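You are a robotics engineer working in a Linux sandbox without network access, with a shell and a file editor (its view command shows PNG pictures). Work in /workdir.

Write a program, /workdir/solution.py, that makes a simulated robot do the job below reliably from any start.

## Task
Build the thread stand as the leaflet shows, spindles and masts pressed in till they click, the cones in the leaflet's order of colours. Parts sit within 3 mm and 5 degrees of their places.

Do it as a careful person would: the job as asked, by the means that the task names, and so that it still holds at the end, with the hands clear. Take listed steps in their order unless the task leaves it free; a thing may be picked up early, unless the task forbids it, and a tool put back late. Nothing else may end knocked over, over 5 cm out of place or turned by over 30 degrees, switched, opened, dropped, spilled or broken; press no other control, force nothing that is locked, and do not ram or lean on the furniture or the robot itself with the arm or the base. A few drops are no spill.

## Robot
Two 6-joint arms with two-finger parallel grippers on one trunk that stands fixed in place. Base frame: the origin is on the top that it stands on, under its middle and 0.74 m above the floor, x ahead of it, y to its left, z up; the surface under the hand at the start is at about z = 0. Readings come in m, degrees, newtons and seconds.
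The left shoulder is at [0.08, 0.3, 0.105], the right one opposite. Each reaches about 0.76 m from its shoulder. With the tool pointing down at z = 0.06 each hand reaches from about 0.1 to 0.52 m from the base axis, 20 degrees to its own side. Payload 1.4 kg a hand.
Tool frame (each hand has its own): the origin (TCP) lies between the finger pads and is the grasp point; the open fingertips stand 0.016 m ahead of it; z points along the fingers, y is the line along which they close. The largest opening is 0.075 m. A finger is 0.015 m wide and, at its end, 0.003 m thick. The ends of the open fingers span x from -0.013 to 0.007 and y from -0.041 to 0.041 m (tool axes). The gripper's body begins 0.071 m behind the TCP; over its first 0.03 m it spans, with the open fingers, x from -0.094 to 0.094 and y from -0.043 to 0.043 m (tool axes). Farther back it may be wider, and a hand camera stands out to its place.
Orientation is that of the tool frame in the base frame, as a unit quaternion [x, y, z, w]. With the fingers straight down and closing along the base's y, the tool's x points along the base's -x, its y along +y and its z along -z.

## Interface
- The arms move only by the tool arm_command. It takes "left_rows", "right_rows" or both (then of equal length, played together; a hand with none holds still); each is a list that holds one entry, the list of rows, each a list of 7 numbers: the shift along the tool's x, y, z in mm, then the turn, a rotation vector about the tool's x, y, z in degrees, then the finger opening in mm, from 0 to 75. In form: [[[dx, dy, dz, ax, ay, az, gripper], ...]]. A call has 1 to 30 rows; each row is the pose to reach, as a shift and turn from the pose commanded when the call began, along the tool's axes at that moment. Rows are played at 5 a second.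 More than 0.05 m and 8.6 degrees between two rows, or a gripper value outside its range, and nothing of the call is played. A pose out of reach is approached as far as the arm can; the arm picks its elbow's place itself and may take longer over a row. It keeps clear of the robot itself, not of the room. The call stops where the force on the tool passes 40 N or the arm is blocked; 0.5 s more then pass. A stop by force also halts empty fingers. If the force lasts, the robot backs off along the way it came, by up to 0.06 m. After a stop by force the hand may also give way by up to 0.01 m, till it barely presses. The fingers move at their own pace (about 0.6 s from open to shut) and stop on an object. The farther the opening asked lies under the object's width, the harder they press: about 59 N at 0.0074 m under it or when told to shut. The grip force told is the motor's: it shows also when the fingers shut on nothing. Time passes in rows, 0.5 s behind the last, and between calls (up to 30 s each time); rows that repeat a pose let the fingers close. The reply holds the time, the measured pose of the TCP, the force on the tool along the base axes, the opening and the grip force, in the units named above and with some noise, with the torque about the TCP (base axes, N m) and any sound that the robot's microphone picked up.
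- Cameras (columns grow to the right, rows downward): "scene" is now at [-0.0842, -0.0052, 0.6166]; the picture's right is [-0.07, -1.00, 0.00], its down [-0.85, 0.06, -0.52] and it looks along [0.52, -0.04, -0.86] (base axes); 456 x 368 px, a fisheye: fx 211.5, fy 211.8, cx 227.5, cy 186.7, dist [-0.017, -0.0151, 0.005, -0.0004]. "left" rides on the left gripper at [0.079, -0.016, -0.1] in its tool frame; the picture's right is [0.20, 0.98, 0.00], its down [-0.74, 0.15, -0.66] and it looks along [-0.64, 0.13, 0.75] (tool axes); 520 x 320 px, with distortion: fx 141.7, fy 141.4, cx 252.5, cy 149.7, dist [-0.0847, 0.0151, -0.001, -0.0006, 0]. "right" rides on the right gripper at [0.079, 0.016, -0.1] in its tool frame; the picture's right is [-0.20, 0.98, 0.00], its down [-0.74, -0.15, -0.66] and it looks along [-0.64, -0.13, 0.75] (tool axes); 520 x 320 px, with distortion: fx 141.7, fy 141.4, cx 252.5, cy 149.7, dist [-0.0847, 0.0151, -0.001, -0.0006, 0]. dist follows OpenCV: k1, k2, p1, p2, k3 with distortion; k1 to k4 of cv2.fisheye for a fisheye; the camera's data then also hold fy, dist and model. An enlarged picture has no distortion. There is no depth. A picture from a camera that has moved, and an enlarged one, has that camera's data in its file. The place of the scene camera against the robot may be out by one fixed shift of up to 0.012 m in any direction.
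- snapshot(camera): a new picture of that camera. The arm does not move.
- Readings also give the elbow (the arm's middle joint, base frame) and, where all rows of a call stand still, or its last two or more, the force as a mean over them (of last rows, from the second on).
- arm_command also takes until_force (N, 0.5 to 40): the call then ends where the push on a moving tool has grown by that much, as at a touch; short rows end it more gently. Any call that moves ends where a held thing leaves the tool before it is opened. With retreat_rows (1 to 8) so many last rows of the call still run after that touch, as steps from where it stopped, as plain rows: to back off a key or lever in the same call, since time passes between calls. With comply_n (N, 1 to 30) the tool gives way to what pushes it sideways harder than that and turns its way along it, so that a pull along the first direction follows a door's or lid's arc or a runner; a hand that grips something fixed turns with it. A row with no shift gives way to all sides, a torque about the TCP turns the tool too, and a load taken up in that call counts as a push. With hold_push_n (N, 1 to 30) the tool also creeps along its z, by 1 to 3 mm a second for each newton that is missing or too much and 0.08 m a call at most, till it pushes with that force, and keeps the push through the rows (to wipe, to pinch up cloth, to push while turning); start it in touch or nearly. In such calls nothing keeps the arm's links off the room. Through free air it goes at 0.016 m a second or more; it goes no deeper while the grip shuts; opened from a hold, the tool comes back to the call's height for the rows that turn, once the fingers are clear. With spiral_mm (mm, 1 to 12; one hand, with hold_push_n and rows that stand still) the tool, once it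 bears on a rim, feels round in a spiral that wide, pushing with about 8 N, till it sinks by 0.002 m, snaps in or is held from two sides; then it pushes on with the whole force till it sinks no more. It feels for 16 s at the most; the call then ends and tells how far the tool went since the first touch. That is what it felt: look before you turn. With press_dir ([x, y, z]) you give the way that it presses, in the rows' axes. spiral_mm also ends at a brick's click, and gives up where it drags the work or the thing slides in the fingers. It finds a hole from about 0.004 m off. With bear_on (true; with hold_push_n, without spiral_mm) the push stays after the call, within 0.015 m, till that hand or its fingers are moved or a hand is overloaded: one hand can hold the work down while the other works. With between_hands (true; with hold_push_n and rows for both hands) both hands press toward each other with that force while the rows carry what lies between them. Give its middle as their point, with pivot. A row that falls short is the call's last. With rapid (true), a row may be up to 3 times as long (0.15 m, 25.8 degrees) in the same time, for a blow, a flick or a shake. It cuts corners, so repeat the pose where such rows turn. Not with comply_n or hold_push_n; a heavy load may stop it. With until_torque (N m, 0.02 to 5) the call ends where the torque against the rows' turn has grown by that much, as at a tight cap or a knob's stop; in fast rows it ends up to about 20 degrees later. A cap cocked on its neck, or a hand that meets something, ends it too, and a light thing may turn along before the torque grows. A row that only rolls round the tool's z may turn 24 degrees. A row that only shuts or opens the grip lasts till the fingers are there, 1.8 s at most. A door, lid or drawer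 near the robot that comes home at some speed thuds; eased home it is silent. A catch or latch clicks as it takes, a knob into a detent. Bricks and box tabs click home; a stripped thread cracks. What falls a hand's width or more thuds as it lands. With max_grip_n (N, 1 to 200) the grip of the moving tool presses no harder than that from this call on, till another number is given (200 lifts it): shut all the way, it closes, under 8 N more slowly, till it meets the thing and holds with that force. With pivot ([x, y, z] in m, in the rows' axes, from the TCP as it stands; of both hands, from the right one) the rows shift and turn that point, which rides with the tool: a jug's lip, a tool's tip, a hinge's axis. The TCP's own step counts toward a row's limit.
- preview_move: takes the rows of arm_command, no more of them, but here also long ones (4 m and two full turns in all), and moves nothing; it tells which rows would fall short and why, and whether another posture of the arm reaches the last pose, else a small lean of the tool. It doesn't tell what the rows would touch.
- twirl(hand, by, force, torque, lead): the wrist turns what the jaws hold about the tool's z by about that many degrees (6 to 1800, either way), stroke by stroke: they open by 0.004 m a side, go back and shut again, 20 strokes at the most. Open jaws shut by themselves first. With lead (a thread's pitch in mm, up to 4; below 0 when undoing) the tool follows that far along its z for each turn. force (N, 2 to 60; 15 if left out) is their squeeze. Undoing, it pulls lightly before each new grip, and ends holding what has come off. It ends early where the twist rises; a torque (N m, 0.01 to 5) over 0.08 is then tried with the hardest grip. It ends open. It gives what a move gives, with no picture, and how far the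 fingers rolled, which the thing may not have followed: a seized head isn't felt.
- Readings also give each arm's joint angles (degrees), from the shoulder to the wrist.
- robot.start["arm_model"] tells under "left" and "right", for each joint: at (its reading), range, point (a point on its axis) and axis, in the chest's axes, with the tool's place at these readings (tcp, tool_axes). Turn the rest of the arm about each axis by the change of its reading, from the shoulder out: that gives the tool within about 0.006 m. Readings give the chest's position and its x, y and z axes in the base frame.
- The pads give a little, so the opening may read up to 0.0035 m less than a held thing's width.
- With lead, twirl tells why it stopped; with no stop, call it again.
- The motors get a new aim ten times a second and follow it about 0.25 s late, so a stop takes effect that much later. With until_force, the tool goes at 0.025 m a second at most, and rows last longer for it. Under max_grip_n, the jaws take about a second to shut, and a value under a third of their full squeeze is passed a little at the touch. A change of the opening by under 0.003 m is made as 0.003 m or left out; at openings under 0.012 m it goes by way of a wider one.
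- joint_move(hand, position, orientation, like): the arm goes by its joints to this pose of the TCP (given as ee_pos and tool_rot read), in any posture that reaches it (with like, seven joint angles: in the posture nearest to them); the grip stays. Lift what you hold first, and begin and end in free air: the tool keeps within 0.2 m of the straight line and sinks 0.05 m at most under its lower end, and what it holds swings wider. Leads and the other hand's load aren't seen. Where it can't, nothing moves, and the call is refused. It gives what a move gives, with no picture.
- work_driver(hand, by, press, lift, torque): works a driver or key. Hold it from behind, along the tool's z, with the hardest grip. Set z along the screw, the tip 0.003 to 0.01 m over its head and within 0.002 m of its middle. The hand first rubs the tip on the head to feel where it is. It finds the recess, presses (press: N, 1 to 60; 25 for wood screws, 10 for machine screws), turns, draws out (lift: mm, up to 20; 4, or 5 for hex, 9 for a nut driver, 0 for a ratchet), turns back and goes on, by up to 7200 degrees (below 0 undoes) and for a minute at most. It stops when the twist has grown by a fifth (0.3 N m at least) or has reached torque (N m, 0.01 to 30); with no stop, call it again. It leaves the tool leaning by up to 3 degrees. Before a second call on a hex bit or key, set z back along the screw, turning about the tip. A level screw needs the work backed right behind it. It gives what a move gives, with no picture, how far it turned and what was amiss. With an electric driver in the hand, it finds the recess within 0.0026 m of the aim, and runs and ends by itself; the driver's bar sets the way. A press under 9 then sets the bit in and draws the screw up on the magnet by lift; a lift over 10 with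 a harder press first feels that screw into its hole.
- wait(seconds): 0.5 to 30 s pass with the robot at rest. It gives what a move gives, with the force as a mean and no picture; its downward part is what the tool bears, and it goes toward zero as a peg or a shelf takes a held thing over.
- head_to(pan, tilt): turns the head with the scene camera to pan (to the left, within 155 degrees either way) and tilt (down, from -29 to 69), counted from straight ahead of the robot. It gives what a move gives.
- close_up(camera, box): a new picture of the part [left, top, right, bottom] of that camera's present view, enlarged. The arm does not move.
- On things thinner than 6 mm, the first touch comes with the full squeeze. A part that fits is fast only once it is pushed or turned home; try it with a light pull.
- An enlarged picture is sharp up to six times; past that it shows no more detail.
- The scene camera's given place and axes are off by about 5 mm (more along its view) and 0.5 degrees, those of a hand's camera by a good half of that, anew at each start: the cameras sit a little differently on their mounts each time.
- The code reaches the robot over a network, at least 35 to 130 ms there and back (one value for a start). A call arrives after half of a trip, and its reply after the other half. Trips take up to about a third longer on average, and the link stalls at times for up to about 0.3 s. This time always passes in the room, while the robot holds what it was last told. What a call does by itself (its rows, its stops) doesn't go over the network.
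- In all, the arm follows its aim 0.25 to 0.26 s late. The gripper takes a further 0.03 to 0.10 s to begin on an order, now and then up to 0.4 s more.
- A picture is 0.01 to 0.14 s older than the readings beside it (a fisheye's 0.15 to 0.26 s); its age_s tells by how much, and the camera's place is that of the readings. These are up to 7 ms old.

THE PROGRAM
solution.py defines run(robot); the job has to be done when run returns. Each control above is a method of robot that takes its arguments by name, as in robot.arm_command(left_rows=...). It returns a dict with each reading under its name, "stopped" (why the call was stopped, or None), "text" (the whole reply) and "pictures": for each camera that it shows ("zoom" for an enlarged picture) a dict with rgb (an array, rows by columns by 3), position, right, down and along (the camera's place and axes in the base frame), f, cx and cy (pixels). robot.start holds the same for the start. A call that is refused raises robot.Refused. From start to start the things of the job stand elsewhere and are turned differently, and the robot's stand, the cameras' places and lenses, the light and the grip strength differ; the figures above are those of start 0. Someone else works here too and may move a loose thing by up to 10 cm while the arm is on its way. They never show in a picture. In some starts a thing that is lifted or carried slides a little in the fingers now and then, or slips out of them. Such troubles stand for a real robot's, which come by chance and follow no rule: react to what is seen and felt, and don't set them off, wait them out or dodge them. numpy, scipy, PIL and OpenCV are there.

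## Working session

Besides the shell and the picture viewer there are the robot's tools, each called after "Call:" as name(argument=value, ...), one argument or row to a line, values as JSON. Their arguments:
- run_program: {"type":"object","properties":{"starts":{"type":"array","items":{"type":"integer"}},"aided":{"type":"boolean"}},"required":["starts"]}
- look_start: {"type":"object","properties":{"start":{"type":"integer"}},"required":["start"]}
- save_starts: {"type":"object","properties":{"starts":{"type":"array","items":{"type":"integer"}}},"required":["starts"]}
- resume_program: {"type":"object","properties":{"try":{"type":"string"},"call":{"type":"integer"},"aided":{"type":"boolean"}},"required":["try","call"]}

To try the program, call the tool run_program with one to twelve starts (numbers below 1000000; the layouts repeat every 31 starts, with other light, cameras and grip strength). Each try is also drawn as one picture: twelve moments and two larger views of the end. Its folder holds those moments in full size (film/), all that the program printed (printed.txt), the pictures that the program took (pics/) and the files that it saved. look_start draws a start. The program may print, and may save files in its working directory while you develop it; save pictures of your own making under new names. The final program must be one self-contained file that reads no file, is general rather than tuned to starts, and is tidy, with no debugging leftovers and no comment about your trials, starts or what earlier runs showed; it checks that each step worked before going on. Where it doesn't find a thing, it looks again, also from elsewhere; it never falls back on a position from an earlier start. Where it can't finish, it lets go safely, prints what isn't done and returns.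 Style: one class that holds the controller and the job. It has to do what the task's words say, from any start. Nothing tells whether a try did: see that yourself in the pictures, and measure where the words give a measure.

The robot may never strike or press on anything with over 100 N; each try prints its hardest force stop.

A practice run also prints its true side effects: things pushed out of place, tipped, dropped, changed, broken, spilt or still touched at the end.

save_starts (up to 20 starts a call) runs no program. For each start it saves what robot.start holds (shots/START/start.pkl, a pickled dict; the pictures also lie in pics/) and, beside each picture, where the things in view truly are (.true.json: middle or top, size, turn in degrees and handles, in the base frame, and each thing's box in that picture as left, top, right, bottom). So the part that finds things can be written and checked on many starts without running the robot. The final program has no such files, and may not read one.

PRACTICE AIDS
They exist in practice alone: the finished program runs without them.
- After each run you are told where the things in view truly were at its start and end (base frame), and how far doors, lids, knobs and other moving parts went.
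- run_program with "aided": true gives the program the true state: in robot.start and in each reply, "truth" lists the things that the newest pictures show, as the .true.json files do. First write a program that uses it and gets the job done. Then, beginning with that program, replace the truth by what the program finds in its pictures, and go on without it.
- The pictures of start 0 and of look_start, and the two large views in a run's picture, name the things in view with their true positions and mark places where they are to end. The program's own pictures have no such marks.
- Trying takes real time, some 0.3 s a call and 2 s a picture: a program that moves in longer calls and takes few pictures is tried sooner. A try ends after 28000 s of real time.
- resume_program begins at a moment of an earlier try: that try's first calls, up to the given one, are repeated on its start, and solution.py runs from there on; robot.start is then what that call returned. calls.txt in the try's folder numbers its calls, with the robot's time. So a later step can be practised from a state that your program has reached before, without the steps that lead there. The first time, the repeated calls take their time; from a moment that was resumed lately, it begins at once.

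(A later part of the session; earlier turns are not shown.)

View /workdir/view/a.png

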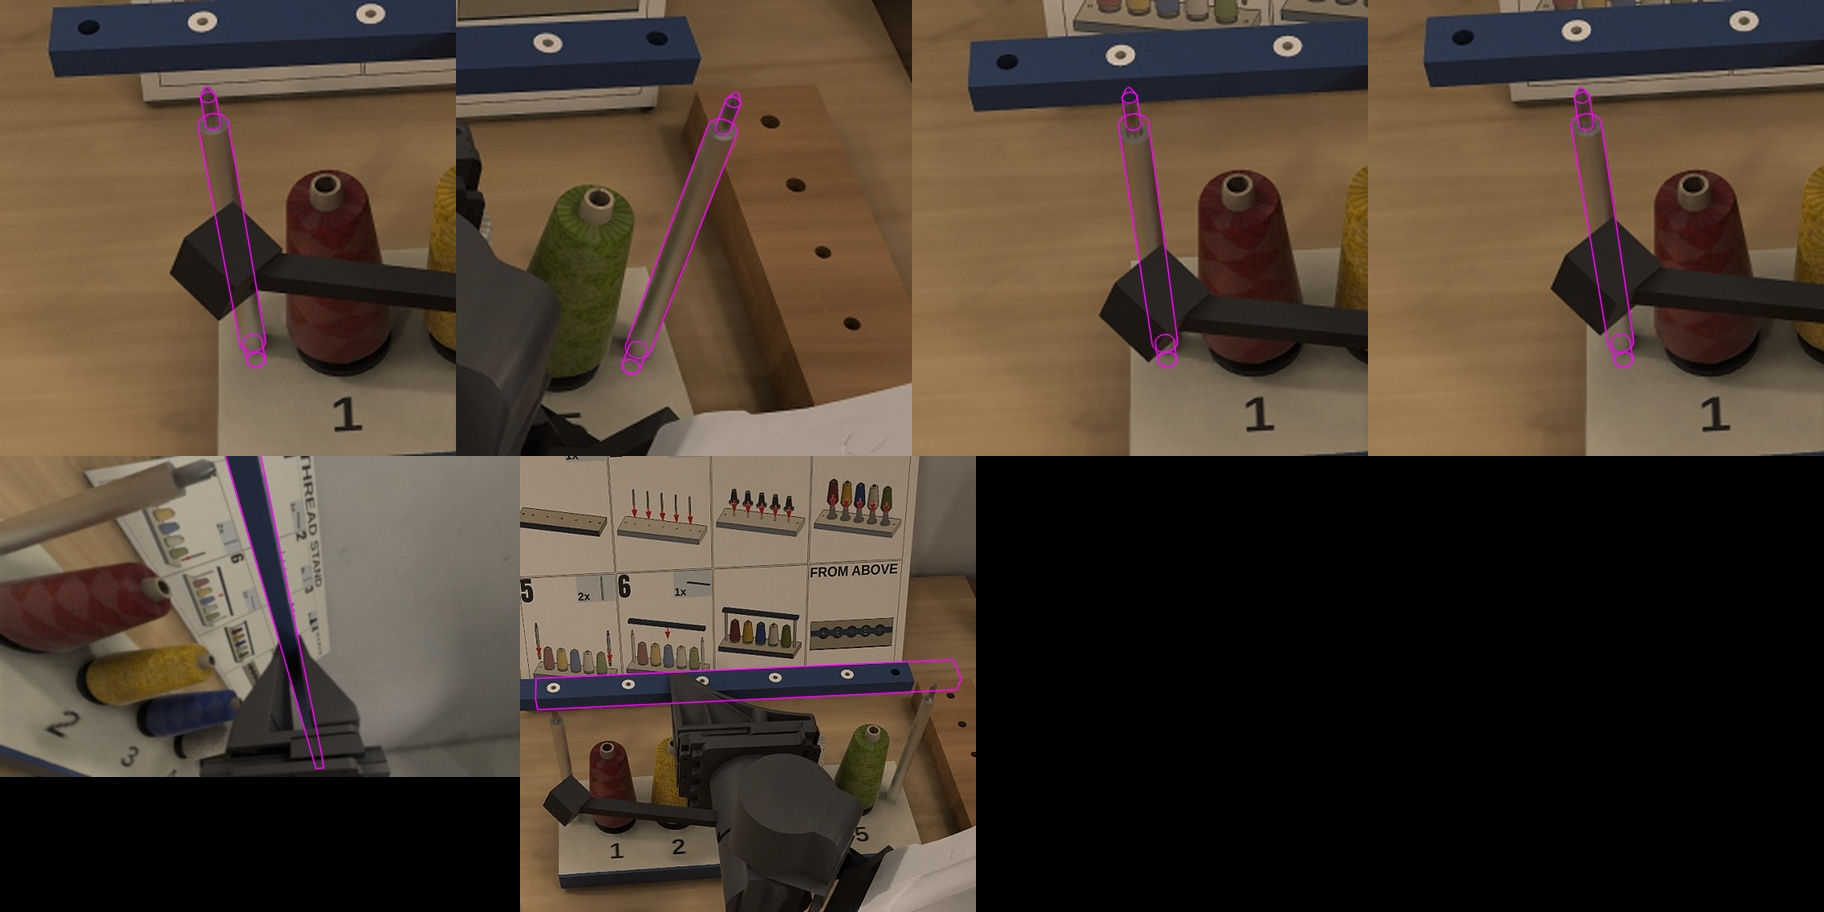

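```bash
cd /workdir && cat src/55_find.py
```

```text
# ---------------------------------------------------------------- finding things

# The workplace, in the frame of the base as it is found: the mat, the leaflet behind it, and the room that
# the neighbours' work takes beside it.
MAT = Block((-0.17, 0.385), (-0.35, 0.365), (-BASE_Z, MAT_Z - BASE_Z))
OWN_AREA = Block((-0.34, 0.385), (-0.385, 0.57), (-BASE_Z, -BASE_Z))
TILES = grid([-0.22, -0.03, 0.16], [-0.28, -0.09, 0.1, 0.29, 0.47], -0.018).reshape(-1, 3)
LEAFLET = Block((-0.003, 0), (-0.216, 0.216), (0, 0.305))
LEAFLET_PLACE = pose([0.173, 0, MAT_Z - BASE_Z], turn([0, 1, 0], 33))
NEIGHBOURS = [(pose([0.06, -0.396, -BASE_Z], turn([0, 1, 0], 33)), Block((0, 0.1), (-0.5, 0), (0, 0.31))),
              (np.eye(4), Block((-0.22, 0.3), (-0.9, -0.4), (-BASE_Z, 0.04))),
              (np.eye(4), Block((-0.4, 0), (0.61, 1.1), (-BASE_Z, 0.1))),
              (np.eye(4), Block((0, 0.4), (0.61, 1.1), (-BASE_Z, 0.26)))]
BAR_REST = [Block((-0.146, -0.098), (y - 0.008, y + 0.008), (MAT_Z - BASE_Z, -0.012)) for y in (-0.1, 0.1)] + [
    Block((-0.129, -0.115), (-0.1, 0.1), (MAT_Z - BASE_Z, -0.02))]
BASE_HOLES = [Block((-0.005, 0.005), (y - 0.005, y + 0.005), (0, 0)) for _, y, _ in (*SPINDLE_HOLES, *MAST_HOLES)]
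BASE_RIM = [Block(x, y, (-0.006, 0)) for x, y in [
    *(((x - 0.002, x + 0.002), (-BASE_HALF, BASE_HALF)) for x in (-0.066, BASE_BACK)),
    *(((-0.066, BASE_BACK), (y - 0.002, y + 0.002)) for y in (-BASE_HALF, BASE_HALF))]]
BAR_ON_REST = pose([-0.122, 0, -0.012])
RACK_SOCKETS = [('spindle' if k < 2 else 'mast', np.array([0.042 * k, 0, 0.014])) for k in range(-3, 4)]
LEAFLET_CONES = np.array([[[0, y - 0.0142 * k, z - 0.0021 * k] for k in range(5)]
                          for y, z in ((-0.125, 0.212), (-0.0225, 0.074))])
RODS = ('spindle', 'mast')
LEAST_MATCH = {'spindle': 0.48, 'mast': 0.48, 'holder': 0.33, 'cone': 0.33, 'bar': 0.4, 'rack': 0.45}
LEAST_STEEL = 0.25
LYING = {'cone': 94.6, 'holder': 105.0, 'spindle': 90.0, 'mast': 90.0}


def peaks(score, size, least):
    """Where a table of scores is highest within a window of this size, the highest first."""
    found = np.argwhere((score == ndimage.maximum_filter(score, size)) & (score > least))
    return sorted(map(tuple, found), key=lambda at: -score[at])


def base_guesses(view):
    """Poses at which a pale face of the base's size may lie, the likeliest first."""
    step, xs, ys = 0.004, np.arange(0.0, 0.8, 0.004), np.arange(-0.7, 0.7, 0.004)
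    light = np.log(view.sample(grid(xs, ys, BASE_Z))[..., 2] + 20)
    near = grid(*[np.arange(-0.22, 0.221, step)] * 2, BASE_Z - 0.01)
    guesses = []
    for yaw in range(-40, 41, 8):
        gaps = SHAPES['base'][0].distance(apply(inverse(pose([0, 0, BASE_Z], turn(UP, yaw))), near))
        inside, around = gaps < -0.002, (gaps > 0.004) & (gaps < 0.03)
        score = cv2.filter2D(light, -1, np.float32(inside / inside.sum() - around / around.sum()))
        for i, j in peaks(score, 25, 0.05):
            guesses.append((score[i, j], pose([xs[i], ys[j], BASE_Z], turn(UP, yaw))))
    chosen = []
    for _, T in sorted(guesses, key=lambda g: -g[0]):
        if all(gap(T, other)[0] > 0.04 for other in chosen):
            chosen.append(T)
    return chosen[:4]


def level_frame(T):
    """The nearest pose at which the base lies flat on the mat."""
    return pose([*T[:2, 3], BASE_Z], turn(UP, heading(T[:3, 0])))


def white_of(view, frame):
    """The colour in which this camera shows the base's top."""
    P = apply(frame, grid(np.linspace(-0.058, 0.04, 15), np.linspace(-0.16, 0.16, 33)))
    rgb = view.sample(P)[view.shows(P)]
    light = rgb[:, 2]
    low, high = np.percentile(light, [60, 90])
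    return np.median(rgb[(light >= low) & (light <= high)], axis=0)


def patches(view, colour, size, area, known):
    """Points in the room at which patches of a colour show, the strongest first."""
    ground = view.at_height(np.stack(np.meshgrid(np.arange(view.w), np.arange(view.h)), -1), 0.02)
    ahead = (ground - view.eye) @ view.T[:3, 2] > 0
    own = likeness(view, colour) * (ahead & (area.distance(ground) < 0.025))
    own = own * (1 - silhouette(view, view.cover + known, 2))
    pixels = size / view.pixel_size(ground[view.h // 2, view.w // 2])
    strength = cv2.GaussianBlur(own.astype(np.float32), (0, 0), float(np.clip(pixels, 1, 20)))
    return [ground[at] for at in peaks(strength, int(np.clip(3 * pixels, 3, 60)), 0.15)]


def resting_turns(kind, yaw):
    if kind in LYING:
        return [np.eye(3)] + [turn(UP, yaw + k) @ turn([0, 1, 0], LYING[kind]) for k in range(0, 360, 45)]
    if kind == 'bar':
        return [turn(UP, yaw + 90) @ turn([0, 1, 0], roll) for roll in (0, 90)]
    return [turn(UP, wrap(yaw, 180))]


def resting_spread(thing, shift):
    """How a thing at rest may lie otherwise than thought."""
    if thing.kind == 'bar':
        along = thing.T[:3, 1]
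        return motions([shift, 2 * shift, 0.006], [4, 3, 2], np.array([unit(cross(along, UP)), along, UP]).T)
    if thing.kind == 'rack':
        return motions([2.5 * shift, shift, 0], [0, 0, 2], thing.T[:3, :3])
    if thing.lean > 45:
        return motions([shift, shift, 0.002], [1.5, 1.5, 1500 * shift])
    if thing.colour == 'steel':
        return motions([0.001, 0.001, 0.0004], [3, 3, 0], about=thing.T[:3, 3], centre=thing.centre)
    return motions([shift, shift, 0.0015], [4, 4, 0] if thing.kind == 'holder' else [1, 1, 0])


def seated(found, part):
    """Whether what was found is this part in its place."""
    near = np.linalg.norm(found.centre - part.centre) < (0.0027 if part.kind == 'bar' else 0.004)
    return found.match > LEAST_MATCH[part.kind] and near and angle_between(found.T[:3, 2], part.T[:3, 2]) < 5


def coverage(view, thing, others):
    """The share of the thing's visible outline area that has its colour, and that area in pixels."""
    body = silhouette(view, [Thing(thing.kind, thing.T, painted(thing))]) > hidden(view, thing, others)
    return (likeness(view, thing.colour)[body].mean() if body.any() else 0.0), body.sum()


def eyelet_share(view, bar):
    """How well the white eyelets, which are alike on both faces, show where this pose of the bar has them."""
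    facing = unit(view.eye - bar.centre) @ bar.T[:3, 2]
    if abs(facing) < 0.15:
        return 0.4
    rings = np.vstack([Round.ring(bar.height * (facing > 0), 0.004, 12) + hole for hole in SPINDLE_HOLES])
    return 1 - view.sample(apply(bar.T, rings)[None], likeness(view, 'navy')).mean()


def identify(part, view, point, others, floor):
    """The part at rest where it best explains the patch of its colour near `point`; None if it doesn't."""
    alike = [o for o in others if o.colour == part.colour or o.kind == 'base' and part.colour in ('white', 'navy')]
    own = (likeness(view, part.colour) > 0.5) & (silhouette(view, view.cover + alike, 2) == 0)
    own = cv2.morphologyEx(own.astype(np.uint8), cv2.MORPH_OPEN, disc(0.0015 / view.pixel_size(point)))
    ground = view.at_height(np.argwhere(own)[:, ::-1], point[2])
    for reach in (1.2, 1.2, 1.1, 1.1, 1.1, 1.1):
        near = ground[np.linalg.norm(ground - point, axis=1) < reach * part.radius]
        if len(near) < 20:
            return None
        point = near.mean(0)
    yaw = heading(np.linalg.eigh(np.cov(near[:, :2].T))[1][:, -1])
    best = (0, None)
    for R in resting_turns(part.kind, yaw):
        height = floor(point) - ((part.corners - part.middle) @ R.T)[:, 2].min() + (0.006 if part.kind == 'bar' else 0)
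        centre = view.at_height(view.project(point), height)
        guess = part.at(pose(centre - R @ part.middle, R))
        found = fit(guess, [view], resting_spread(guess, 0.009), others, 2)
        share, area = coverage(view, found, others)
        score = found.match * (share - 0.4) * area ** 0.5 * (1.15 if found.lean < 45 else 1)
        if part.kind == 'bar':
            score *= 0.3 + eyelet_share(view, found)
        if score > best[0] and share > 0.6 and found.match > 0.38 and found.seen > 0.15:
            best = (score, found)
    return best[1]


def fit_anyhow(part, views, others):
    """The fallen part where two views show it, however it is turned or propped up."""
    pool = [part.at(pose(part.centre + 0.015 * UP, turn(UP, yaw) @ turn([0, 1, 0], 75)) @ pose(-part.middle))
            for yaw in range(0, 360, 45)]
    for keep, shift, angle, levels in ((5, 0.018, 14, 1), (3, 0.012, 14, 2), (2, 0.008, 10, 2), (1, 0.003, 4, 3)):
        pool = [fit(t, views, motions(shift, angle), others, levels) for t in pool]
        pool = sorted(pool, key=lambda t: -t.match)[:keep]
    return pool[0]


def steel_image(view, known):
    """For each pixel: how light it is, how warm its colour is, and whether nothing known covers it."""
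    n = np.log((view.rgb + np.float32(3)) / (np.float32(view.white) + 3))
    return np.dstack([n.mean(-1), n[..., 0] - n[..., 2], 1 - silhouette(view, view.cover + known, 2)])


def steeliness(middle, sides, shown):
    """Lying steel is cooler in colour than the wood or the paint on both its sides. All three are samples of
    `steel_image`; what cannot be seen counts a little."""
    light, warmth, free = np.moveaxis(middle, -1, 0)
    cooler = np.maximum(np.minimum(*sides)[..., 1] - warmth - 0.01, 0)
    steel = cooler / (cooler + 0.04) * above(-abs(warmth + 0.08), -0.13, 0.04) * above(light, -0.95, 0.15)
    return 0.08 + (steel - 0.08) * free * shown


def steel_streaks(view, place, rod, known):
    """The rod laid along each of the clearest streaks of steel, on the level of `place`."""
    image, span, half = steel_image(view, known), np.arange(-0.17, 0.17, 0.001), round(1000 * rod.half_width)
    streaks, chosen = [], []
    for yaw in range(0, 180, 3):
        P = apply(pose(place, turn(UP, yaw)), grid(span[::3], span))
        strips = cv2.blur(view.sample(P, image), (half | 1, 3))
        steel = steeliness(strips, [np.roll(strips, k, axis=1) for k in (half + 3, -half - 3)], view.shows(P))
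        score = ndimage.uniform_filter1d(steel, round(rod.height / 0.003), axis=0, mode='constant')
        streaks += [(score[at], P[at], yaw) for at in peaks(score, (40, 25), 0.22)]
    for _, centre, yaw in sorted(streaks, key=lambda streak: -streak[0]):
        if len(chosen) < 3 and all(np.linalg.norm(centre - other.centre) > 0.3 * rod.height for other in chosen):
            chosen.append(rod.at(pose(centre, turn(UP, yaw) @ turn([0, 1, 0], 90)) @ pose(-rod.middle)))
    return chosen


def edge_strength(view, P, step, faint):
    """How clearly the picture changes from a step before these points to a step behind them (0 to 1)."""
    if 'log' not in view.maps:
        view.maps['log'] = np.log(cv2.GaussianBlur(view.rgb.astype(np.float32), (0, 0), 1.0) + 20)
    change = np.linalg.norm(view.sample(P + step, view.maps['log']) - view.sample(P - step, view.maps['log']), axis=-1)
    return change / (change + faint)


def edge_pairs(view, P, axis, radius, mask):
    """How well both edges of a rod along this axis show beside these points; what is masked counts a little."""
    side = unit(np.cross(axis, P - view.eye))
    both = np.prod([edge_strength(view, P + s * radius, 0.0008 * s, 0.08) for s in (side, -side)], axis=0)
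    masked = np.max([view.sample(P + s * radius, mask) for s in (side, -side)], axis=0)
    return 0.15 + (both - 0.15) * view.shows(P) * (1 - masked)


def cross_edges(view, P, rod, mask):
    """How well an edge across the rod shows at each of a row of points; what is masked counts a little."""
    Q = P + np.linspace(-0.7, 0.7, 7)[:, None, None] * rod.half_width * unit(np.cross(rod.T[:3, 2], P - view.eye))
    masked = ndimage.maximum_filter1d(view.sample(Q, mask).max(0), 5)
    return 0.25 + (edge_strength(view, Q, 0.0009 * rod.T[:3, 2], 0.06).mean(0) - 0.25) * view.shows(P) * (1 - masked)


def fit_ends(rod, views, spread, others, base):
    """As `fit`, for a rod that may be far off along its axis: edges run along its body, and across it only at its
    shoulders and ends. A hole of the base beyond its end would look like more of it."""
    found, body = fit(rod, views, spread, others), max(rod.solids, key=lambda solid: solid.z1 - solid.z0)
    z = np.arange(0, rod.height + 0.0005, 0.001)
    P = apply(found.T, np.outer(0.001 * np.arange(-45, len(z) + 45), UP))
    along = across = 0
    for view in views:
        mask = hidden(view, found, others) | silhouette(view, [Thing('holes', base, BASE_HOLES)])
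        seen_at = P + found.drift * view.doubts.any()
        along = along + edge_pairs(view, seen_at[None], found.T[:3, 2], body.r0, mask)[0] - 0.15
        across = across + cross_edges(view, seen_at, found, mask)
    inside = np.minimum(z - body.z0, body.z1 - z)
    steps = (abs(inside) < 0.0004) * (rod.kind == 'mast') + (z == z[0]) + (z == z[-1])
    shifts = 0.001 * np.arange(-45, 46)
    scores = (np.correlate(np.minimum(along, 0.4 * along), inside > -0.0004)
              - 0.55 * np.correlate(across, inside > 0.0025)
              + 3 * np.correlate(ndimage.maximum_filter1d(across, 3), steps) - 20 * abs(shifts))
    if abs(shifts[np.argmax(scores)]) < 0.004:
        return found
    slid = fit(found.at(found.T @ pose(shifts[np.argmax(scores)] * UP)), views, spread, others)
    return slid if slid.match > found.match - 0.04 else found


def upright_streaks(view, place, rod, known, floor):
    """The rod stood where two upright edges, as far apart as it is wide, show best round `place`."""
    span = np.arange(-0.11, 0.11, 0.0008)
    feet = apply(pose(place * [1, 1, 0], turn(UP, heading(place - view.eye))), grid(span[::4], span))
    feet[..., 2] = floor(feet)
    P = feet[..., None, :] + np.outer(np.r_[np.linspace(0.1, 0.87, 14) * rod.height, -0.012, rod.height + 0.01], UP)
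    both = edge_pairs(view, P, UP, rod.half_width, silhouette(view, view.cover + known, 2))
    score = both[..., :-2].mean(-1) - 0.2 * both[..., -2:].mean(-1)
    return [rod.at(pose(feet[at])) for at in peaks(score, 15, 0.25)[:3]]


def leant(rod, view, mouth, others):
    """The rod as it sticks in the hole with this mouth; the more it leans, the less deep it is."""
    radius, body, mask = rod.half_width, max(s.z1 for s in rod.solids if s.r1 > 0.0028), hidden(view, rod, others)
    along = np.r_[np.linspace(0.022, body - 0.002, 18), np.linspace(-0.012, -0.002, 4) + body,
                  np.linspace(0.004, 0.016, 4) + rod.height]
    weights, random = np.repeat([1 / 18, 0.05, -0.08], [18, 4, 4]), np.random.default_rng(0)
    pool = np.zeros((1, 4))
    for size in 0.65 ** np.r_[0, 0, 0:10]:
        steps = random.normal(size=(3000, 4)) * np.r_[0.3 * size, 0.3 * size, 0.0005, 0.0005]
        pool = np.vstack([pool, pool[random.integers(len(pool), size=3000)] + steps])
        slopes = np.linalg.norm(pool[:, :2], axis=1, keepdims=True)
        axes = unit(np.c_[pool[:, :2], np.ones(len(pool))])
        feet = mouth + np.c_[pool[:, 2:], np.zeros(len(pool))] - axes * 0.002 / np.maximum(slopes, 0.125)
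        merit = edge_pairs(view, feet[:, None] + along[:, None] * axes[:, None], axes[:, None], radius, mask) @ weights
        merit *= np.minimum(2 * np.linalg.norm(np.cross(axes, unit(view.eye - mouth)), axis=1), 1)
        order = np.argsort(0.1 * slopes[:, 0] ** 2 + ((pool[:, 2:] / 0.01) ** 2).sum(1) - merit)[:30]
        pool = pool[order]
    now = rod.at(pose(feet[order[0]], swing(UP, axes[order[0]])))
    now.match = merit[order[0]]
    return now


def rested(rod, views, supports, known):
    """The lying rod where it shows as steel in all the views and both its halves rest on something. The guess may
    be far out along the last view's line of sight."""
    radius, random = rod.half_width, np.random.default_rng(0)
    images = [cv2.GaussianBlur(steel_image(v, known), (0, 0), 0.4 * radius / v.pixel_size(rod.centre)) for v in views]
    supports = [t for t in supports if t.distance(rod.centre) < rod.radius + 0.1]
    along = np.r_[np.linspace(-1, 1, 24) * (rod.height / 2 - 0.002),
                  np.outer([-1, 1], rod.height / 2 + np.r_[0.003, 0.007]).ravel()]
    pool = apply(rod.T, np.outer([0, rod.height], UP))[None]
    sight = unit(pool[0] - views[-1].eye)
    for size in 0.72 ** np.r_[0, 0:12]:
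        steps = (0.035 * sight * random.normal(size=(1200, 2, 1))
                 + 0.004 * random.normal(size=(1200, 2, 3)) * random.random((1200, 1, 1)))
        pool = np.vstack([pool, pool[random.integers(len(pool), size=1200)] + size * steps])
        centres, axes = pool.mean(1, keepdims=True), unit(np.diff(pool, axis=1))
        P, steel = centres + along[:, None] * axes, []
        for view, image in zip(views, images):
            side = (radius + 0.003) * unit(np.cross(axes, view.eye - centres))
            sides = [view.sample(P + s, image) for s in (side, -side)]
            steel.append(steeliness(view.sample(P, image), sides, view.shows(P)))
        steel, P = np.array(steel), P[:, :24]
        below, inside = (np.min([t.distance(Q) for t in supports], axis=0) for Q in (P - radius * UP, P))
        unrest = abs(below.reshape(-1, 2, 12).min(2)).sum(1) + np.maximum(radius - inside.min(1), 0)
        merit = steel[..., :24].mean((0, 2)) - 0.15 * steel[..., 24:].mean((0, 2))
        order = np.concatenate([np.argsort(unrest / slack - merit)[:15] for slack in (0.03, 0.03 + 0.2 * size)])
        pool = (centres + rod.height * np.array([[-0.5], [0.5]]) * axes)[order]
    now = rod.at(pose(pool[0, 0], swing(rod.T[:3, 2], pool[0, 1] - pool[0, 0]) @ rod.T[:3, :3]))
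    now.match = (steel[:, order[0], :24].mean(1) - 0.4 * steel[:, order[0], 24:].mean(1)).min()
    return now


def taper(view, rod, others):
    """Above zero where the rod's outline and gleam draw together at its top, as at a point; below where they don't."""
    ahead, side = rod.T[:3, 2], unit(cross(rod.T[:3, 2], view.eye - rod.centre))
    offsets = grid(rod.height / 2 + 0.0002 * np.arange(-65, 30), 0.0002 * np.arange(-35, 35))
    P = rod.centre + offsets[..., :2] @ [ahead, side]
    dt, ds = np.gradient(cv2.GaussianBlur(np.log(view.sample(P) + 20), (0, 0), 1.0), axis=(0, 1))
    tt, ts, ss = (ndimage.gaussian_filter((a * b).sum(-1), 2.0) for a, b in ((dt, dt), (dt, ds), (ds, ds)))
    mask = hidden(view, rod, others) | silhouette(view, [t for t in others if t.kind == 'cone'], 2)
    shown = view.shows(P) * (1 - view.sample(P, mask))
    slant, strength = np.degrees(np.arctan2(2 * ts, ss - tt)) / 2, np.hypot(2 * ts, ss - tt) * shown
    one, other = (ndimage.uniform_filter(strength / (strength + 0.0007) * np.exp(-((slant - a) / 8) ** 2), (20, 11))
                  for a in (21, -21))
    return np.sqrt(abs(one[10:-10, 33:54] * other[10:-10, 17:38]).max()) - 0.2 * shown[40:65, 22:48].mean()


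def colour_order(view, leaflet):
    """The cones' colours from left to right in the leaflet's fourth step and in its finished stand, or None."""
    shifts = np.array([[0, y, z] for y, z in product(np.arange(-0.008, 0.0081, 0.001), repeat=2)])
    patch = np.array([[0, y, z] for y, z in product((-0.002, 0, 0.002), (-0.004, -0.002, 0, 0.002, 0.004))])
    P = apply(leaflet, LEAFLET_CONES[:, None, :, None] + shifts[:, None, None] + patch)
    votes = np.stack([view.sample(P, likeness(view, colour)).mean(-1) for colour in THREADS], -1)
    votes[..., THREADS.index('white')] *= 0.5
    orders = np.array(list(permutations(range(5))))
    scores = votes[:, :, np.arange(5), orders].sum(-1).max(1).sum(0)
    second, best = np.argsort(scores)[-2:]
    return [THREADS[k] for k in orders[best]] if scores[best] > max(4.0, scores[second] + 0.4) else None
```

```bash
cd /workdir && cat dev.py; cat src/20_view.py; grep -E "found bar|fit bar" runs/026_start217/log.txt | head -12 | cut -c1-200; sh show.sh 026 233 1016 1463 "insp|fit holder|fit cone|reg |AIM|settle|hover|travel|glide" 170 | head -70
```

```text
import glob,json,pickle,sys,os
for f in sorted(glob.glob('/workdir/src/[1-6]*.py')): exec(compile(open(f).read(),f,'exec'))
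from mont import mont
np.set_printoptions(precision=4,suppress=True,linewidth=200)
def load(p):
    p=p[:-4] if p.endswith('.png') else p
    d=json.load(open(p+'.json')); d['rgb']=cv2.imread(p+'.png')[...,::-1].copy()
    return View(d)
def save(name,im,scale=1):
    im=np.clip(im,0,255).astype(np.uint8)
    if im.ndim==3: im=im[...,::-1]
    if scale!=1: im=cv2.resize(im,None,fx=scale,fy=scale,interpolation=cv2.INTER_CUBIC)
    cv2.imwrite('/workdir/view/'+name+'.png',im)
def last(k=1): return sorted(glob.glob('/workdir/runs/*'))[-k]
def survey_log(s,run='008'):
    d=pickle.load(open(f'/workdir/runs/{run}_start{s}/log.pkl','rb'))
    t=[t for t in d['truth'] if t['name']=='stand base'][0]
    base=pose([*t['centre'][:2],0.03],turn(UP,t['yaw']+90))@pose([0.0095,0,0])
    g=sight_base(View(d['base']),base,0.04)
    return d,base,g.view.T
def draw(view,thing,im,k=1,col=(255,0,255)):
    for s in thing.solids:
        uv=(view.project(apply(thing.T,s.corners))+0.5)*k-0.5
        cv2.polylines(im,[np.round(cv2.convexHull(uv.astype(np.float32))*16).astype(np.int32)],True,col,1,cv2.LINE_AA,4)
def crop(view,things,k=4,pad=10,size=None,lines=True):
    im=cv2.resize(view.rgb,None,fx=k,fy=k,interpolation=cv2.INTER_CUBIC)
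    if lines:
        for t in things: draw(view,t,im,k)
    uv=view.project(things[0].outline); lo=np.maximum((uv.min(0)-pad)*k,0).astype(int); hi=((uv.max(0)+pad)*k).astype(int)
    return im[lo[1]:hi[1],lo[0]:hi[0],::-1].copy()
def picname(run,call):
    """file of the picture that call number `call` of the run took"""
    names=[l.split()[-1] for l in open(f'/workdir/runs/{run}/calls.txt') if l[:1].isdigit()]
    k=sum(n in('close_up','snapshot') for n in names[:call])
    return sorted(glob.glob(f'/workdir/runs/{run}/pics/*.png'),key=lambda f:int(f.split('/')[-1].split('_')[0]))[3:][k-1]
def pics(run,calls,cols=2,scale=1.0): mont([picname(run,c) for c in calls],'/workdir/view/m.png',cols,scale)
def unpack(p):
    d,jpg,T,white,cover=p; d=dict(d); d['rgb']=cv2.imdecode(jpg,1); v=View(d,T,white)
    class S:
        def __init__(s,c): s.corners=c
    v.cover=[Thing('robot',T,[S(c) for c in cs]) for T,cs in cover]; return v
def fitfile(run,call):
    f=sorted(glob.glob(f'/workdir/runs/{run}/dbg/{call:04d}_*.pkl'))
    out=[]
    for p in f:
        th,spread,others,views=pickle.load(open(p,'rb')); mk=lambda L:[Thing(k,T,colour=c) for k,c,T in L if k in SHAPES]
        out.append((mk(th),spread,mk(others),[unpack(v) for v in views]))
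    return out
def regcases(run,which='False'):
    L=open(f'/workdir/runs/{run}/log.txt').read().split('\n'); base=None
    for l in L:
        w=l.replace('[',' ').replace(']',' ').split()
        if len(w)>1 and w[1]=='base': base=pose(np.array(w[2:5],float)/1000,turn(UP,float(w[5])))
        if len(w)>2 and w[1]=='track' and w[2]!='FAILED': base=nudged(base,np.array([float(w[2]),float(w[3]),0,0,0,float(w[4])])/1000)
        if len(w)>2 and w[1]=='reg' and w[2]==which:
            n=int(w[0]); F=fitfile(run,n+2)
            if F and len(F[0][3])==2:
                v=F[0][3][0]; p=load(picname(run,n))
                if np.allclose(p.data['position'],v.data['position'],atol=3e-4): yield n,View(p.data,v.T,v.white),base,F[0][0][0]


# ---------------------------------------------------------------- pictures

class View:
    """A picture with its camera. The pose T has the picture's right, down and along as its axes."""

    def __init__(self, data, T=None, white=None):
        self.data, self.white = data, white
        self.cover, self.maps, self.doubts = [], {}, np.zeros((3, 3))
        self.rgb = np.ascontiguousarray(data['rgb'][..., :3])
        self.h, self.w = self.rgb.shape[:2]
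        self.T = camera_pose(data) if T is None else T
        self.f = np.array([data['f'], data.get('fy', data['f'])], float)
        self.c = np.array([data['cx'], data['cy']], float)
        self.dist = None if data.get('dist') is None else np.asarray(data['dist'], float)
        self.fisheye = data.get('model') == 'fisheye'

    @property
    def eye(self):
        return self.T[:3, 3]

    def moved(self, T):
        return View(self.data, T, self.white)

    def project(self, P):
        q = (np.asarray(P, float) - self.eye) @ self.T[:3, :3]
        z = np.maximum(q[..., 2:], 1e-4)
        n = q[..., :2] / z
        if self.dist is not None:
            r2 = (n * n).sum(-1, keepdims=True)
            k = self.dist
            if self.fisheye:
                r = np.sqrt(r2) + 1e-12
                t = np.arctan(r)
                n = n / r * t * (1 + k[0] * t ** 2 + k[1] * t ** 4 + k[2] * t ** 6 + k[3] * t ** 8)
            else:
                x, y = n[..., :1], n[..., 1:]
                skew = np.concatenate([2 * k[2] * x * y + k[3] * (r2 + 2 * x * x),
                                       k[2] * (r2 + 2 * y * y) + 2 * k[3] * x * y], -1)
                n = n * (1 + k[0] * r2 + k[1] * r2 ** 2 + k[4] * r2 ** 3) + skew
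        return n * self.f + self.c

    def rays(self, uv):
        uv = np.asarray(uv, float)
        n = (uv - self.c) / self.f
        if self.dist is not None:
            flat, K = n.reshape(-1, 1, 2), np.eye(3)
            if self.fisheye:
                n = cv2.fisheye.undistortPoints(flat, K, self.dist)
            else:
                n = cv2.undistortPointsIter(flat, K, self.dist, None, None, (cv2.TERM_CRITERIA_COUNT, 30, 0))
            n = n.reshape(uv.shape)
        d = np.concatenate([n, np.ones_like(n[..., :1])], -1) @ self.T[:3, :3].T
        return d / np.linalg.norm(d, axis=-1, keepdims=True)

    def on_plane(self, uv, point, normal=UP):
        d = self.rays(uv)
        return self.eye + d * (((np.asarray(point) - self.eye) @ normal) / (d @ normal))[..., None]

    def at_height(self, uv, z):
        return self.on_plane(uv, [0, 0, z])

    def shows(self, P, margin=2):
        uv = self.project(P)
        ahead = (np.asarray(P, float) - self.eye) @ self.T[:3, 2] > 0.01
        return ahead & (uv >= margin).all(-1) & (uv[..., 0] < self.w - 1 - margin) & (uv[..., 1] < self.h - 1 - margin)

    def pixel_size(self, P):
        """Metres that one pixel spans at this point."""
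        return float((np.asarray(P) - self.eye) @ self.T[:3, 2] / self.f[0])

    def sample(self, P, image=None):
        """Colours at a grid of points in the room."""
        return sample(self.rgb if image is None else image, self.project(P))


def camera_pose(data):
    u, _, vt = np.linalg.svd(np.array([data['right'], data['down'], data['along']], float).T)
    return pose(data['position'], u @ vt)


def sample(image, uv):
    uv = np.asarray(uv, np.float32)
    flat = uv.reshape(-1, uv.shape[-2] if uv.ndim > 1 else 1, 2)
    out = cv2.remap(image.astype(np.float32), flat, None, cv2.INTER_LINEAR, borderMode=cv2.BORDER_REPLICATE)
    return out.reshape(uv.shape[:-1] + image.shape[2:])
  15 found bar navy [276.5 -14.2 21.9] lean 93 match 0.45 seen 0.92 
 772    fit bar d [ 2.8 -6. -3.9] [-0.6 -3.4 -0.3] m 0.60 s 0.91 dr [ 0.9 -0.2 0.4] nv 2 c [279.3 -20.2 17.6] lean 96.0 
 772    fit bar d [ 3. -2.8 -3.8] [-0.7 -3.9 -0.3] m 0.59 s 0.91 dr [ 0.8 -0.3 0.1] nv 2 c [279.5 -16.9 17.7] lean 96.6 
 772    fit bar d [ 0.3 -0.2 -0.9] [0.1 0.3 0. ] m 0.60 s 0.91 dr [ 0.6 -0. 0. ] nv 2 c [279.8 -17.1 16.9] lean 96.2 
 772    fit bar d [-2.6 1. 0.1] [ 0.2 -1. 0.1] m 0.39 s 0.85 dr [-0.9 0. -0.2] nv 2 c [276.6 -19.2 17.7] lean 7.0 
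 776    fit bar d [ 0.4 0.2 -2.4] [ 0.4 -1.5 0.3] m 0.61 s 0.85 dr [-0.5 0.2 1. ] nv 2 c [280.6 -20.2 15.5] lean 97.5 
 776    fit bar d [-0.1 -2.7 -1.6] [ 0.1 -1.8 0.1] m 0.60 s 0.87 dr [ 0.3 0.1 -0.1] nv 2 c [280.1 -23.1 16.3] lean 97.9 
 776    fit bar d [ 0.5 -0.1 -0.8] [-0.2 0. -0.1] m 0.59 s 0.87 dr [ 0.3 -0. -0.1] nv 2 c [280.6 -23.2 15.5] lean 97.9 
 776    fit bar d [-3.4 -3.8 1.1] [ 0.2 -1.3 0.1] m 0.40 s 0.79 dr [-1.3 -0. -0.4] nv 2 c [277.1 -24. 16.6] lean 8.8 
 787    fit bar d [ 0. 0.5 -0.2] [-0.1 0.5 -0.5] m 0.60 s 0.56 dr [-0.1 0. -0. ] nv 2 c [ 364.7 -101.9 206.8] lean 0.7 
 793    fit bar d [ 0.1 -0.1 -0.1] [ 0. 0.3 -0. ] m 0.61 s 0.57 dr [-0.1 0. -0. ] nv 2 c [ 364.7 -101.9 206.7] lean 1.0 
 805    fit bar d [ 0.6 -0.7 -0.1] [-0. 0.2 -0.1] m 0.63 s 0.58 dr [ 0. -0. -0.] nv 2 c [ 364.9 -104.1 194.6] lean 1.3 
1016 TEXT ['heard: snap'] w 0.0597 0.0096
1016 press [-4 -2.4 -6.3] F [-0.6 -2.5 8 ] w 9.6
1017 press [-1 0.4 -3.8] F [-1.3 -0.3 0.5] w 9.9
1018 fingers 35.7
1024 === mast steel -> mast 2 0s cost 1.7 right [ 500 -376 90] lean 0 grip 25/135 | take 0.0 p[ 500 -375 141] hd -10 tilt 25 open 35 | put 0.6 p[ 355 -268 149] hd 40 tilt
1027 fit mast d [-0.9 0.6 -0.1] [ 0.1 -0 -0 ] m 0.44 s 0.96 dr [-1.7 0.2 -1.4] nv 2 c [ 499.5 -375.2 90.3] lean 0.2 
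1027 fit mast d [ 4.5 -2.6 0.3] [-1.3 -2.2 2.4] m 0.44 s 0.97 dr [ 0.7 0.4 -0.1] nv 2 c [ 501.5 -376.4 90.7] lean 2.8 
1027 fit mast d [ 0.1 -0.1 -0.1] [0 0 0] m 0.44 s 0.96 dr [ 1.1 0.3 -0.3] nv 2 c [ 501.6 -376.5 90.5] lean 2.8 
1027 PRINT trying again: a mast is not where it was
1031 fit rack d [-1 -0.4 0 ] [ 0 0 -0] m 0.49 s 0.79 dr [0 0 0] nv 1 c [ 312.7 -362.5 21 ] lean 0.0 
1033 fit mast d [0.8 0.8 0.1] [-3.5 0.7 0 ] m 0.20 s 0.78 dr [0 0 0] nv 1 c [ 398.6 -357.2 104 ] lean 3.5 
1035 fit mast d [0.1 0.3 0.6] [-6.4 2.8 0 ] m 0.29 s 0.77 dr [0 0 0] nv 1 c [ 443 -353.8 104 ] lean 7.0 
1037 fit mast d [-0.7 0.2 0.1] [-2.2 -2.5 0 ] m 0.23 s 0.81 dr [0 0 0] nv 1 c [ 350.4 -264.3 103.9] lean 3.3 
1068 glimpse None mast [ 500.2 -375.5 90 ] lean 0 match 0.62 seen 1.00 7s
1068 glimpse None mast [ 461.9 -350.9 120 ] lean 0 match 0.56 seen 0.98 7s
1097 resync left
1129 PRINT looking again: there is no way to take a mast
1132 fit rack d [ 0.7 -0 0 ] [0 0 0] m 0.49 s 0.79 dr [0 0 0] nv 1 c [ 313.4 -362.5 21 ] lean 0.0 
1134 fit mast d [0.8 0.7 0.2] [-3.1 2.5 -0 ] m 0.21 s 0.78 dr [0 0 0] nv 1 c [ 401.8 -357.8 104 ] lean 4.0 
1136 fit mast d [-0.3 -0.3 0.6] [-5.6 3.9 0 ] m 0.28 s 0.78 dr [0 0 0] nv 1 c [ 444.8 -355.4 104 ] lean 6.9 
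1138 fit mast d [-0.1 0.3 0 ] [ 1.7 0.2 -0 ] m 0.23 s 0.81 dr [0 0 0] nv 1 c [ 355.1 -270 104 ] lean 1.8 
1169 glimpse None mast [ 500.2 -375.5 90 ] lean 0 match 0.62 seen 1.00 8s
1169 glimpse None mast [ 462.7 -351.4 120 ] lean 0 match 0.58 seen 0.98 8s
1169 resync right
1174 fit mast d [-0.7 0.2 -0 ] [0.1 0.2 0 ] m 0.47 s 0.97 dr [0.4 1.6 1.2] nv 2 c [ 499.7 -375.5 90 ] lean 0.3 
1178 fit mast d [-0.3 -0 -0 ] [0 0 0] m 0.50 s 0.61 dr [-0.2 0.2 -0.1] nv 2 c [ 499.9 -375.6 90 ] lean 0.0 
1178 found mast [ 499.7 -375.4 89.9] lean 0 8s
1179 === mast steel -> mast 2 0s cost 1.7 right [ 500 -375 90] lean 0 grip 25/135 | take 0.0 p[ 500 -375 141] hd -10 tilt 25 open 35 | put 0.6 p[ 355 -268 149] hd 40 tilt
1182 fit mast d [-0.2 0.2 0.1] [ 0.1 -0.1 0 ] m 0.44 s 0.97 dr [-1.2 0.8 -0.8] nv 2 c [ 499.4 -375.3 90 ] lean 0.1 
1182 fit mast d [ 4.1 -2.4 2 ] [-1.5 -2.5 2.2] m 0.44 s 0.97 dr [0.6 1 0.3] nv 2 c [ 500.1 -375.7 91.8] lean 2.9 
1182 fit mast d [-0.1 -0 0 ] [-0.1 -0.1 0.2] m 0.45 s 0.97 dr [-0.6 -0.4 -0.8] nv 2 c [ 499.9 -375.6 91.8] lean 3.0 
1182 PRINT trying again: a mast is not where it was
1186 fit rack d [ 1.3 -0.1 0 ] [ 0 0 -0.1] m 0.49 s 0.79 dr [0 0 0] nv 1 c [ 314.7 -362.6 21 ] lean 0.0 
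1188 fit mast d [-0.1 0.2 0.3] [-3.4 3.2 -0 ] m 0.21 s 0.80 dr [0 0 0] nv 1 c [ 403.3 -358.2 104 ] lean 4.7 
1190 fit mast d [-0.6 -0.6 0.6] [-5.9 3.5 0 ] m 0.28 s 0.79 dr [0 0 0] nv 1 c [ 445.2 -355.8 104 ] lean 6.8 
1192 fit mast d [0.2 0.4 0.1] [-0.8 -1.9 0 ] m 0.23 s 0.80 dr [0 0 0] nv 1 c [ 352.3 -266.1 104 ] lean 2.0 
1223 glimpse None mast [ 499.8 -375.2 90 ] lean 0 match 0.62 seen 1.00 8s
1223 glimpse None mast [ 463 -351.6 120 ] lean 0 match 0.59 seen 0.98 8s
1252 resync left
1282 glimpse left mast [ 290.2 -152.7 35.5] lean 90 match 0.25 seen 0.00 2s
1284 resync right
1290 rested [ 290.2 -152.7 35.5] lean 90 m 0.01 
1294 rested [ 290.2 -152.7 35.5] lean 90 m 0.04 
1295 resync left
1301 PRINT looking again: there is no way to take a mast
1304 fit rack d [40.3 -0.2 0 ] [0 0 0.1] m 0.74 s 0.99 dr [0 0 0] nv 1 c [ 355.1 -362.8 21 ] lean 0.0 
1306 fit mast d [ 0.2 -0.5 0.1] [ 0.5 -1.6 -0 ] m 0.22 s 0.80 dr [0 0 0] nv 1 c [ 436.8 -364.8 104 ] lean 1.7 
1308 fit mast d [-0.1 -0.2 0 ] [ 0.6 0.9 -0 ] m 0.60 s 0.77 dr [0 0 0] nv 1 c [ 479.2 -362.3 104 ] lean 2.4 
1309 === mast steel -> mast 2 0s cost 1.4 right [ 479 -362 104] lean 2 grip 20/135 | take 0.0 p[ 477 -361 155] hd -12 tilt 22 open 35 | put 0.7 p[ 355 -268 149] hd 40 til
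1309 resync right
1325 fit mast d [-0.1 0 0.1] [1.2 2 0 ] m 0.66 s 0.81 dr [-4 0.7 3.7] nv 2 c [ 482 -364 104.1] lean 0.1 
1329 fingers 9.6
1332 fit rack d [-0.3 1.5 -9.7] [ 0.4 -0.1 -0 ] m 0.72 s 0.66 dr [0 0 0] nv 1 c [ 354.8 -361.4 23.3] lean 0.4 
1332 hangs False
1336 fit mast d [ 1.1 -0.1 0 ] [-0.4 0 0 ] m 0.71 s 0.64 dr [ 0.1 -0.4 -3.9] nv 2 c [ 356.5 -268.4 132.3] lean 0.4 
1340 fit mast d [ 0.1 0.1 -0.1] [ 0.1 -0.2 -0 ] m 0.71 s 0.63 dr [0.3 0.1 0.2] nv 2 c [ 356.4 -268.9 128.2] lean 0.3 
1352 fit mast d [ 0.4 0.2 -0.3] [-0 -0 -0.3] m 0.69 s 0.62 dr [ 0.7 0.3 -0.1] nv 2 c [ 355.1 -267.9 120.8] lean 1.1 
1363 fit mast d [0.2 0.1 0.1] [-0 0.1 0.3] m 0.70 s 0.63 dr [-1.9 0.1 1.1] nv 2 c [ 354.8 -267.3 120.7] lean 0.8 
1369 fit mast d [ 0.1 0.1 -0.1] [ 0.1 -0.1 -0 ] m 0.70 s 0.62 dr [ 0.6 -0.1 1 ] nv 2 c [ 354 -267 121.7] lean 1.2 
1370 dip [1.6 0.4 8.6] -> [-1.6 1.1 -2.8]
1373 track FAILED
1376 fit mast d [-0.1 -0.1 -0.3] [-0.1 0.1 0 ] m 0.71 s 0.62 dr [-0.4 0.8 -0.2] nv 2 c [ 355.4 -267.6 122.5] lean 0.5 
1380 fit mast d [0 0 0] [0 0 0] m 0.72 s 0.63 dr [0 0 0] nv 2 c [ 355.3 -267.1 122.4] lean 0.5 
1381 dip [1.1 0.3 8.4] -> [-1.9 0 -3.2]
1387 fit mast d [0 0 0.1] [-0 0 0] m 0.70 s 0.62 dr [ 0.2 -0.3 -0.2] nv 2 c [ 356.4 -267.5 123.2] lean 0.6 
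1398 fit mast d [ 0 -0.1 0 ] [-0.1 -0 0.1] m 0.68 s 0.63 dr [ 0.7 -0.9 -1.1] nv 2 c [ 355.5 -265.9 122 ] lean 0.4 
1409 fit mast d [ 0 0 -0] [ 0 -0 0] m 0.72 s 0.63 dr [-0.2 0.1 -0.3] nv 2 c [ 355.7 -267.4 121.1] lean 0.3 
1410 dip [0.3 0.7 6.8] -> [-2.5 0.1 -4.2]
1412 press [-1.1 0.5 10.2] F [-1.7 0 2.9] w 9.9
1413 press [-1.8 0.1 9.8] F [-1.2 -0.6 7.8] w 9.9
```

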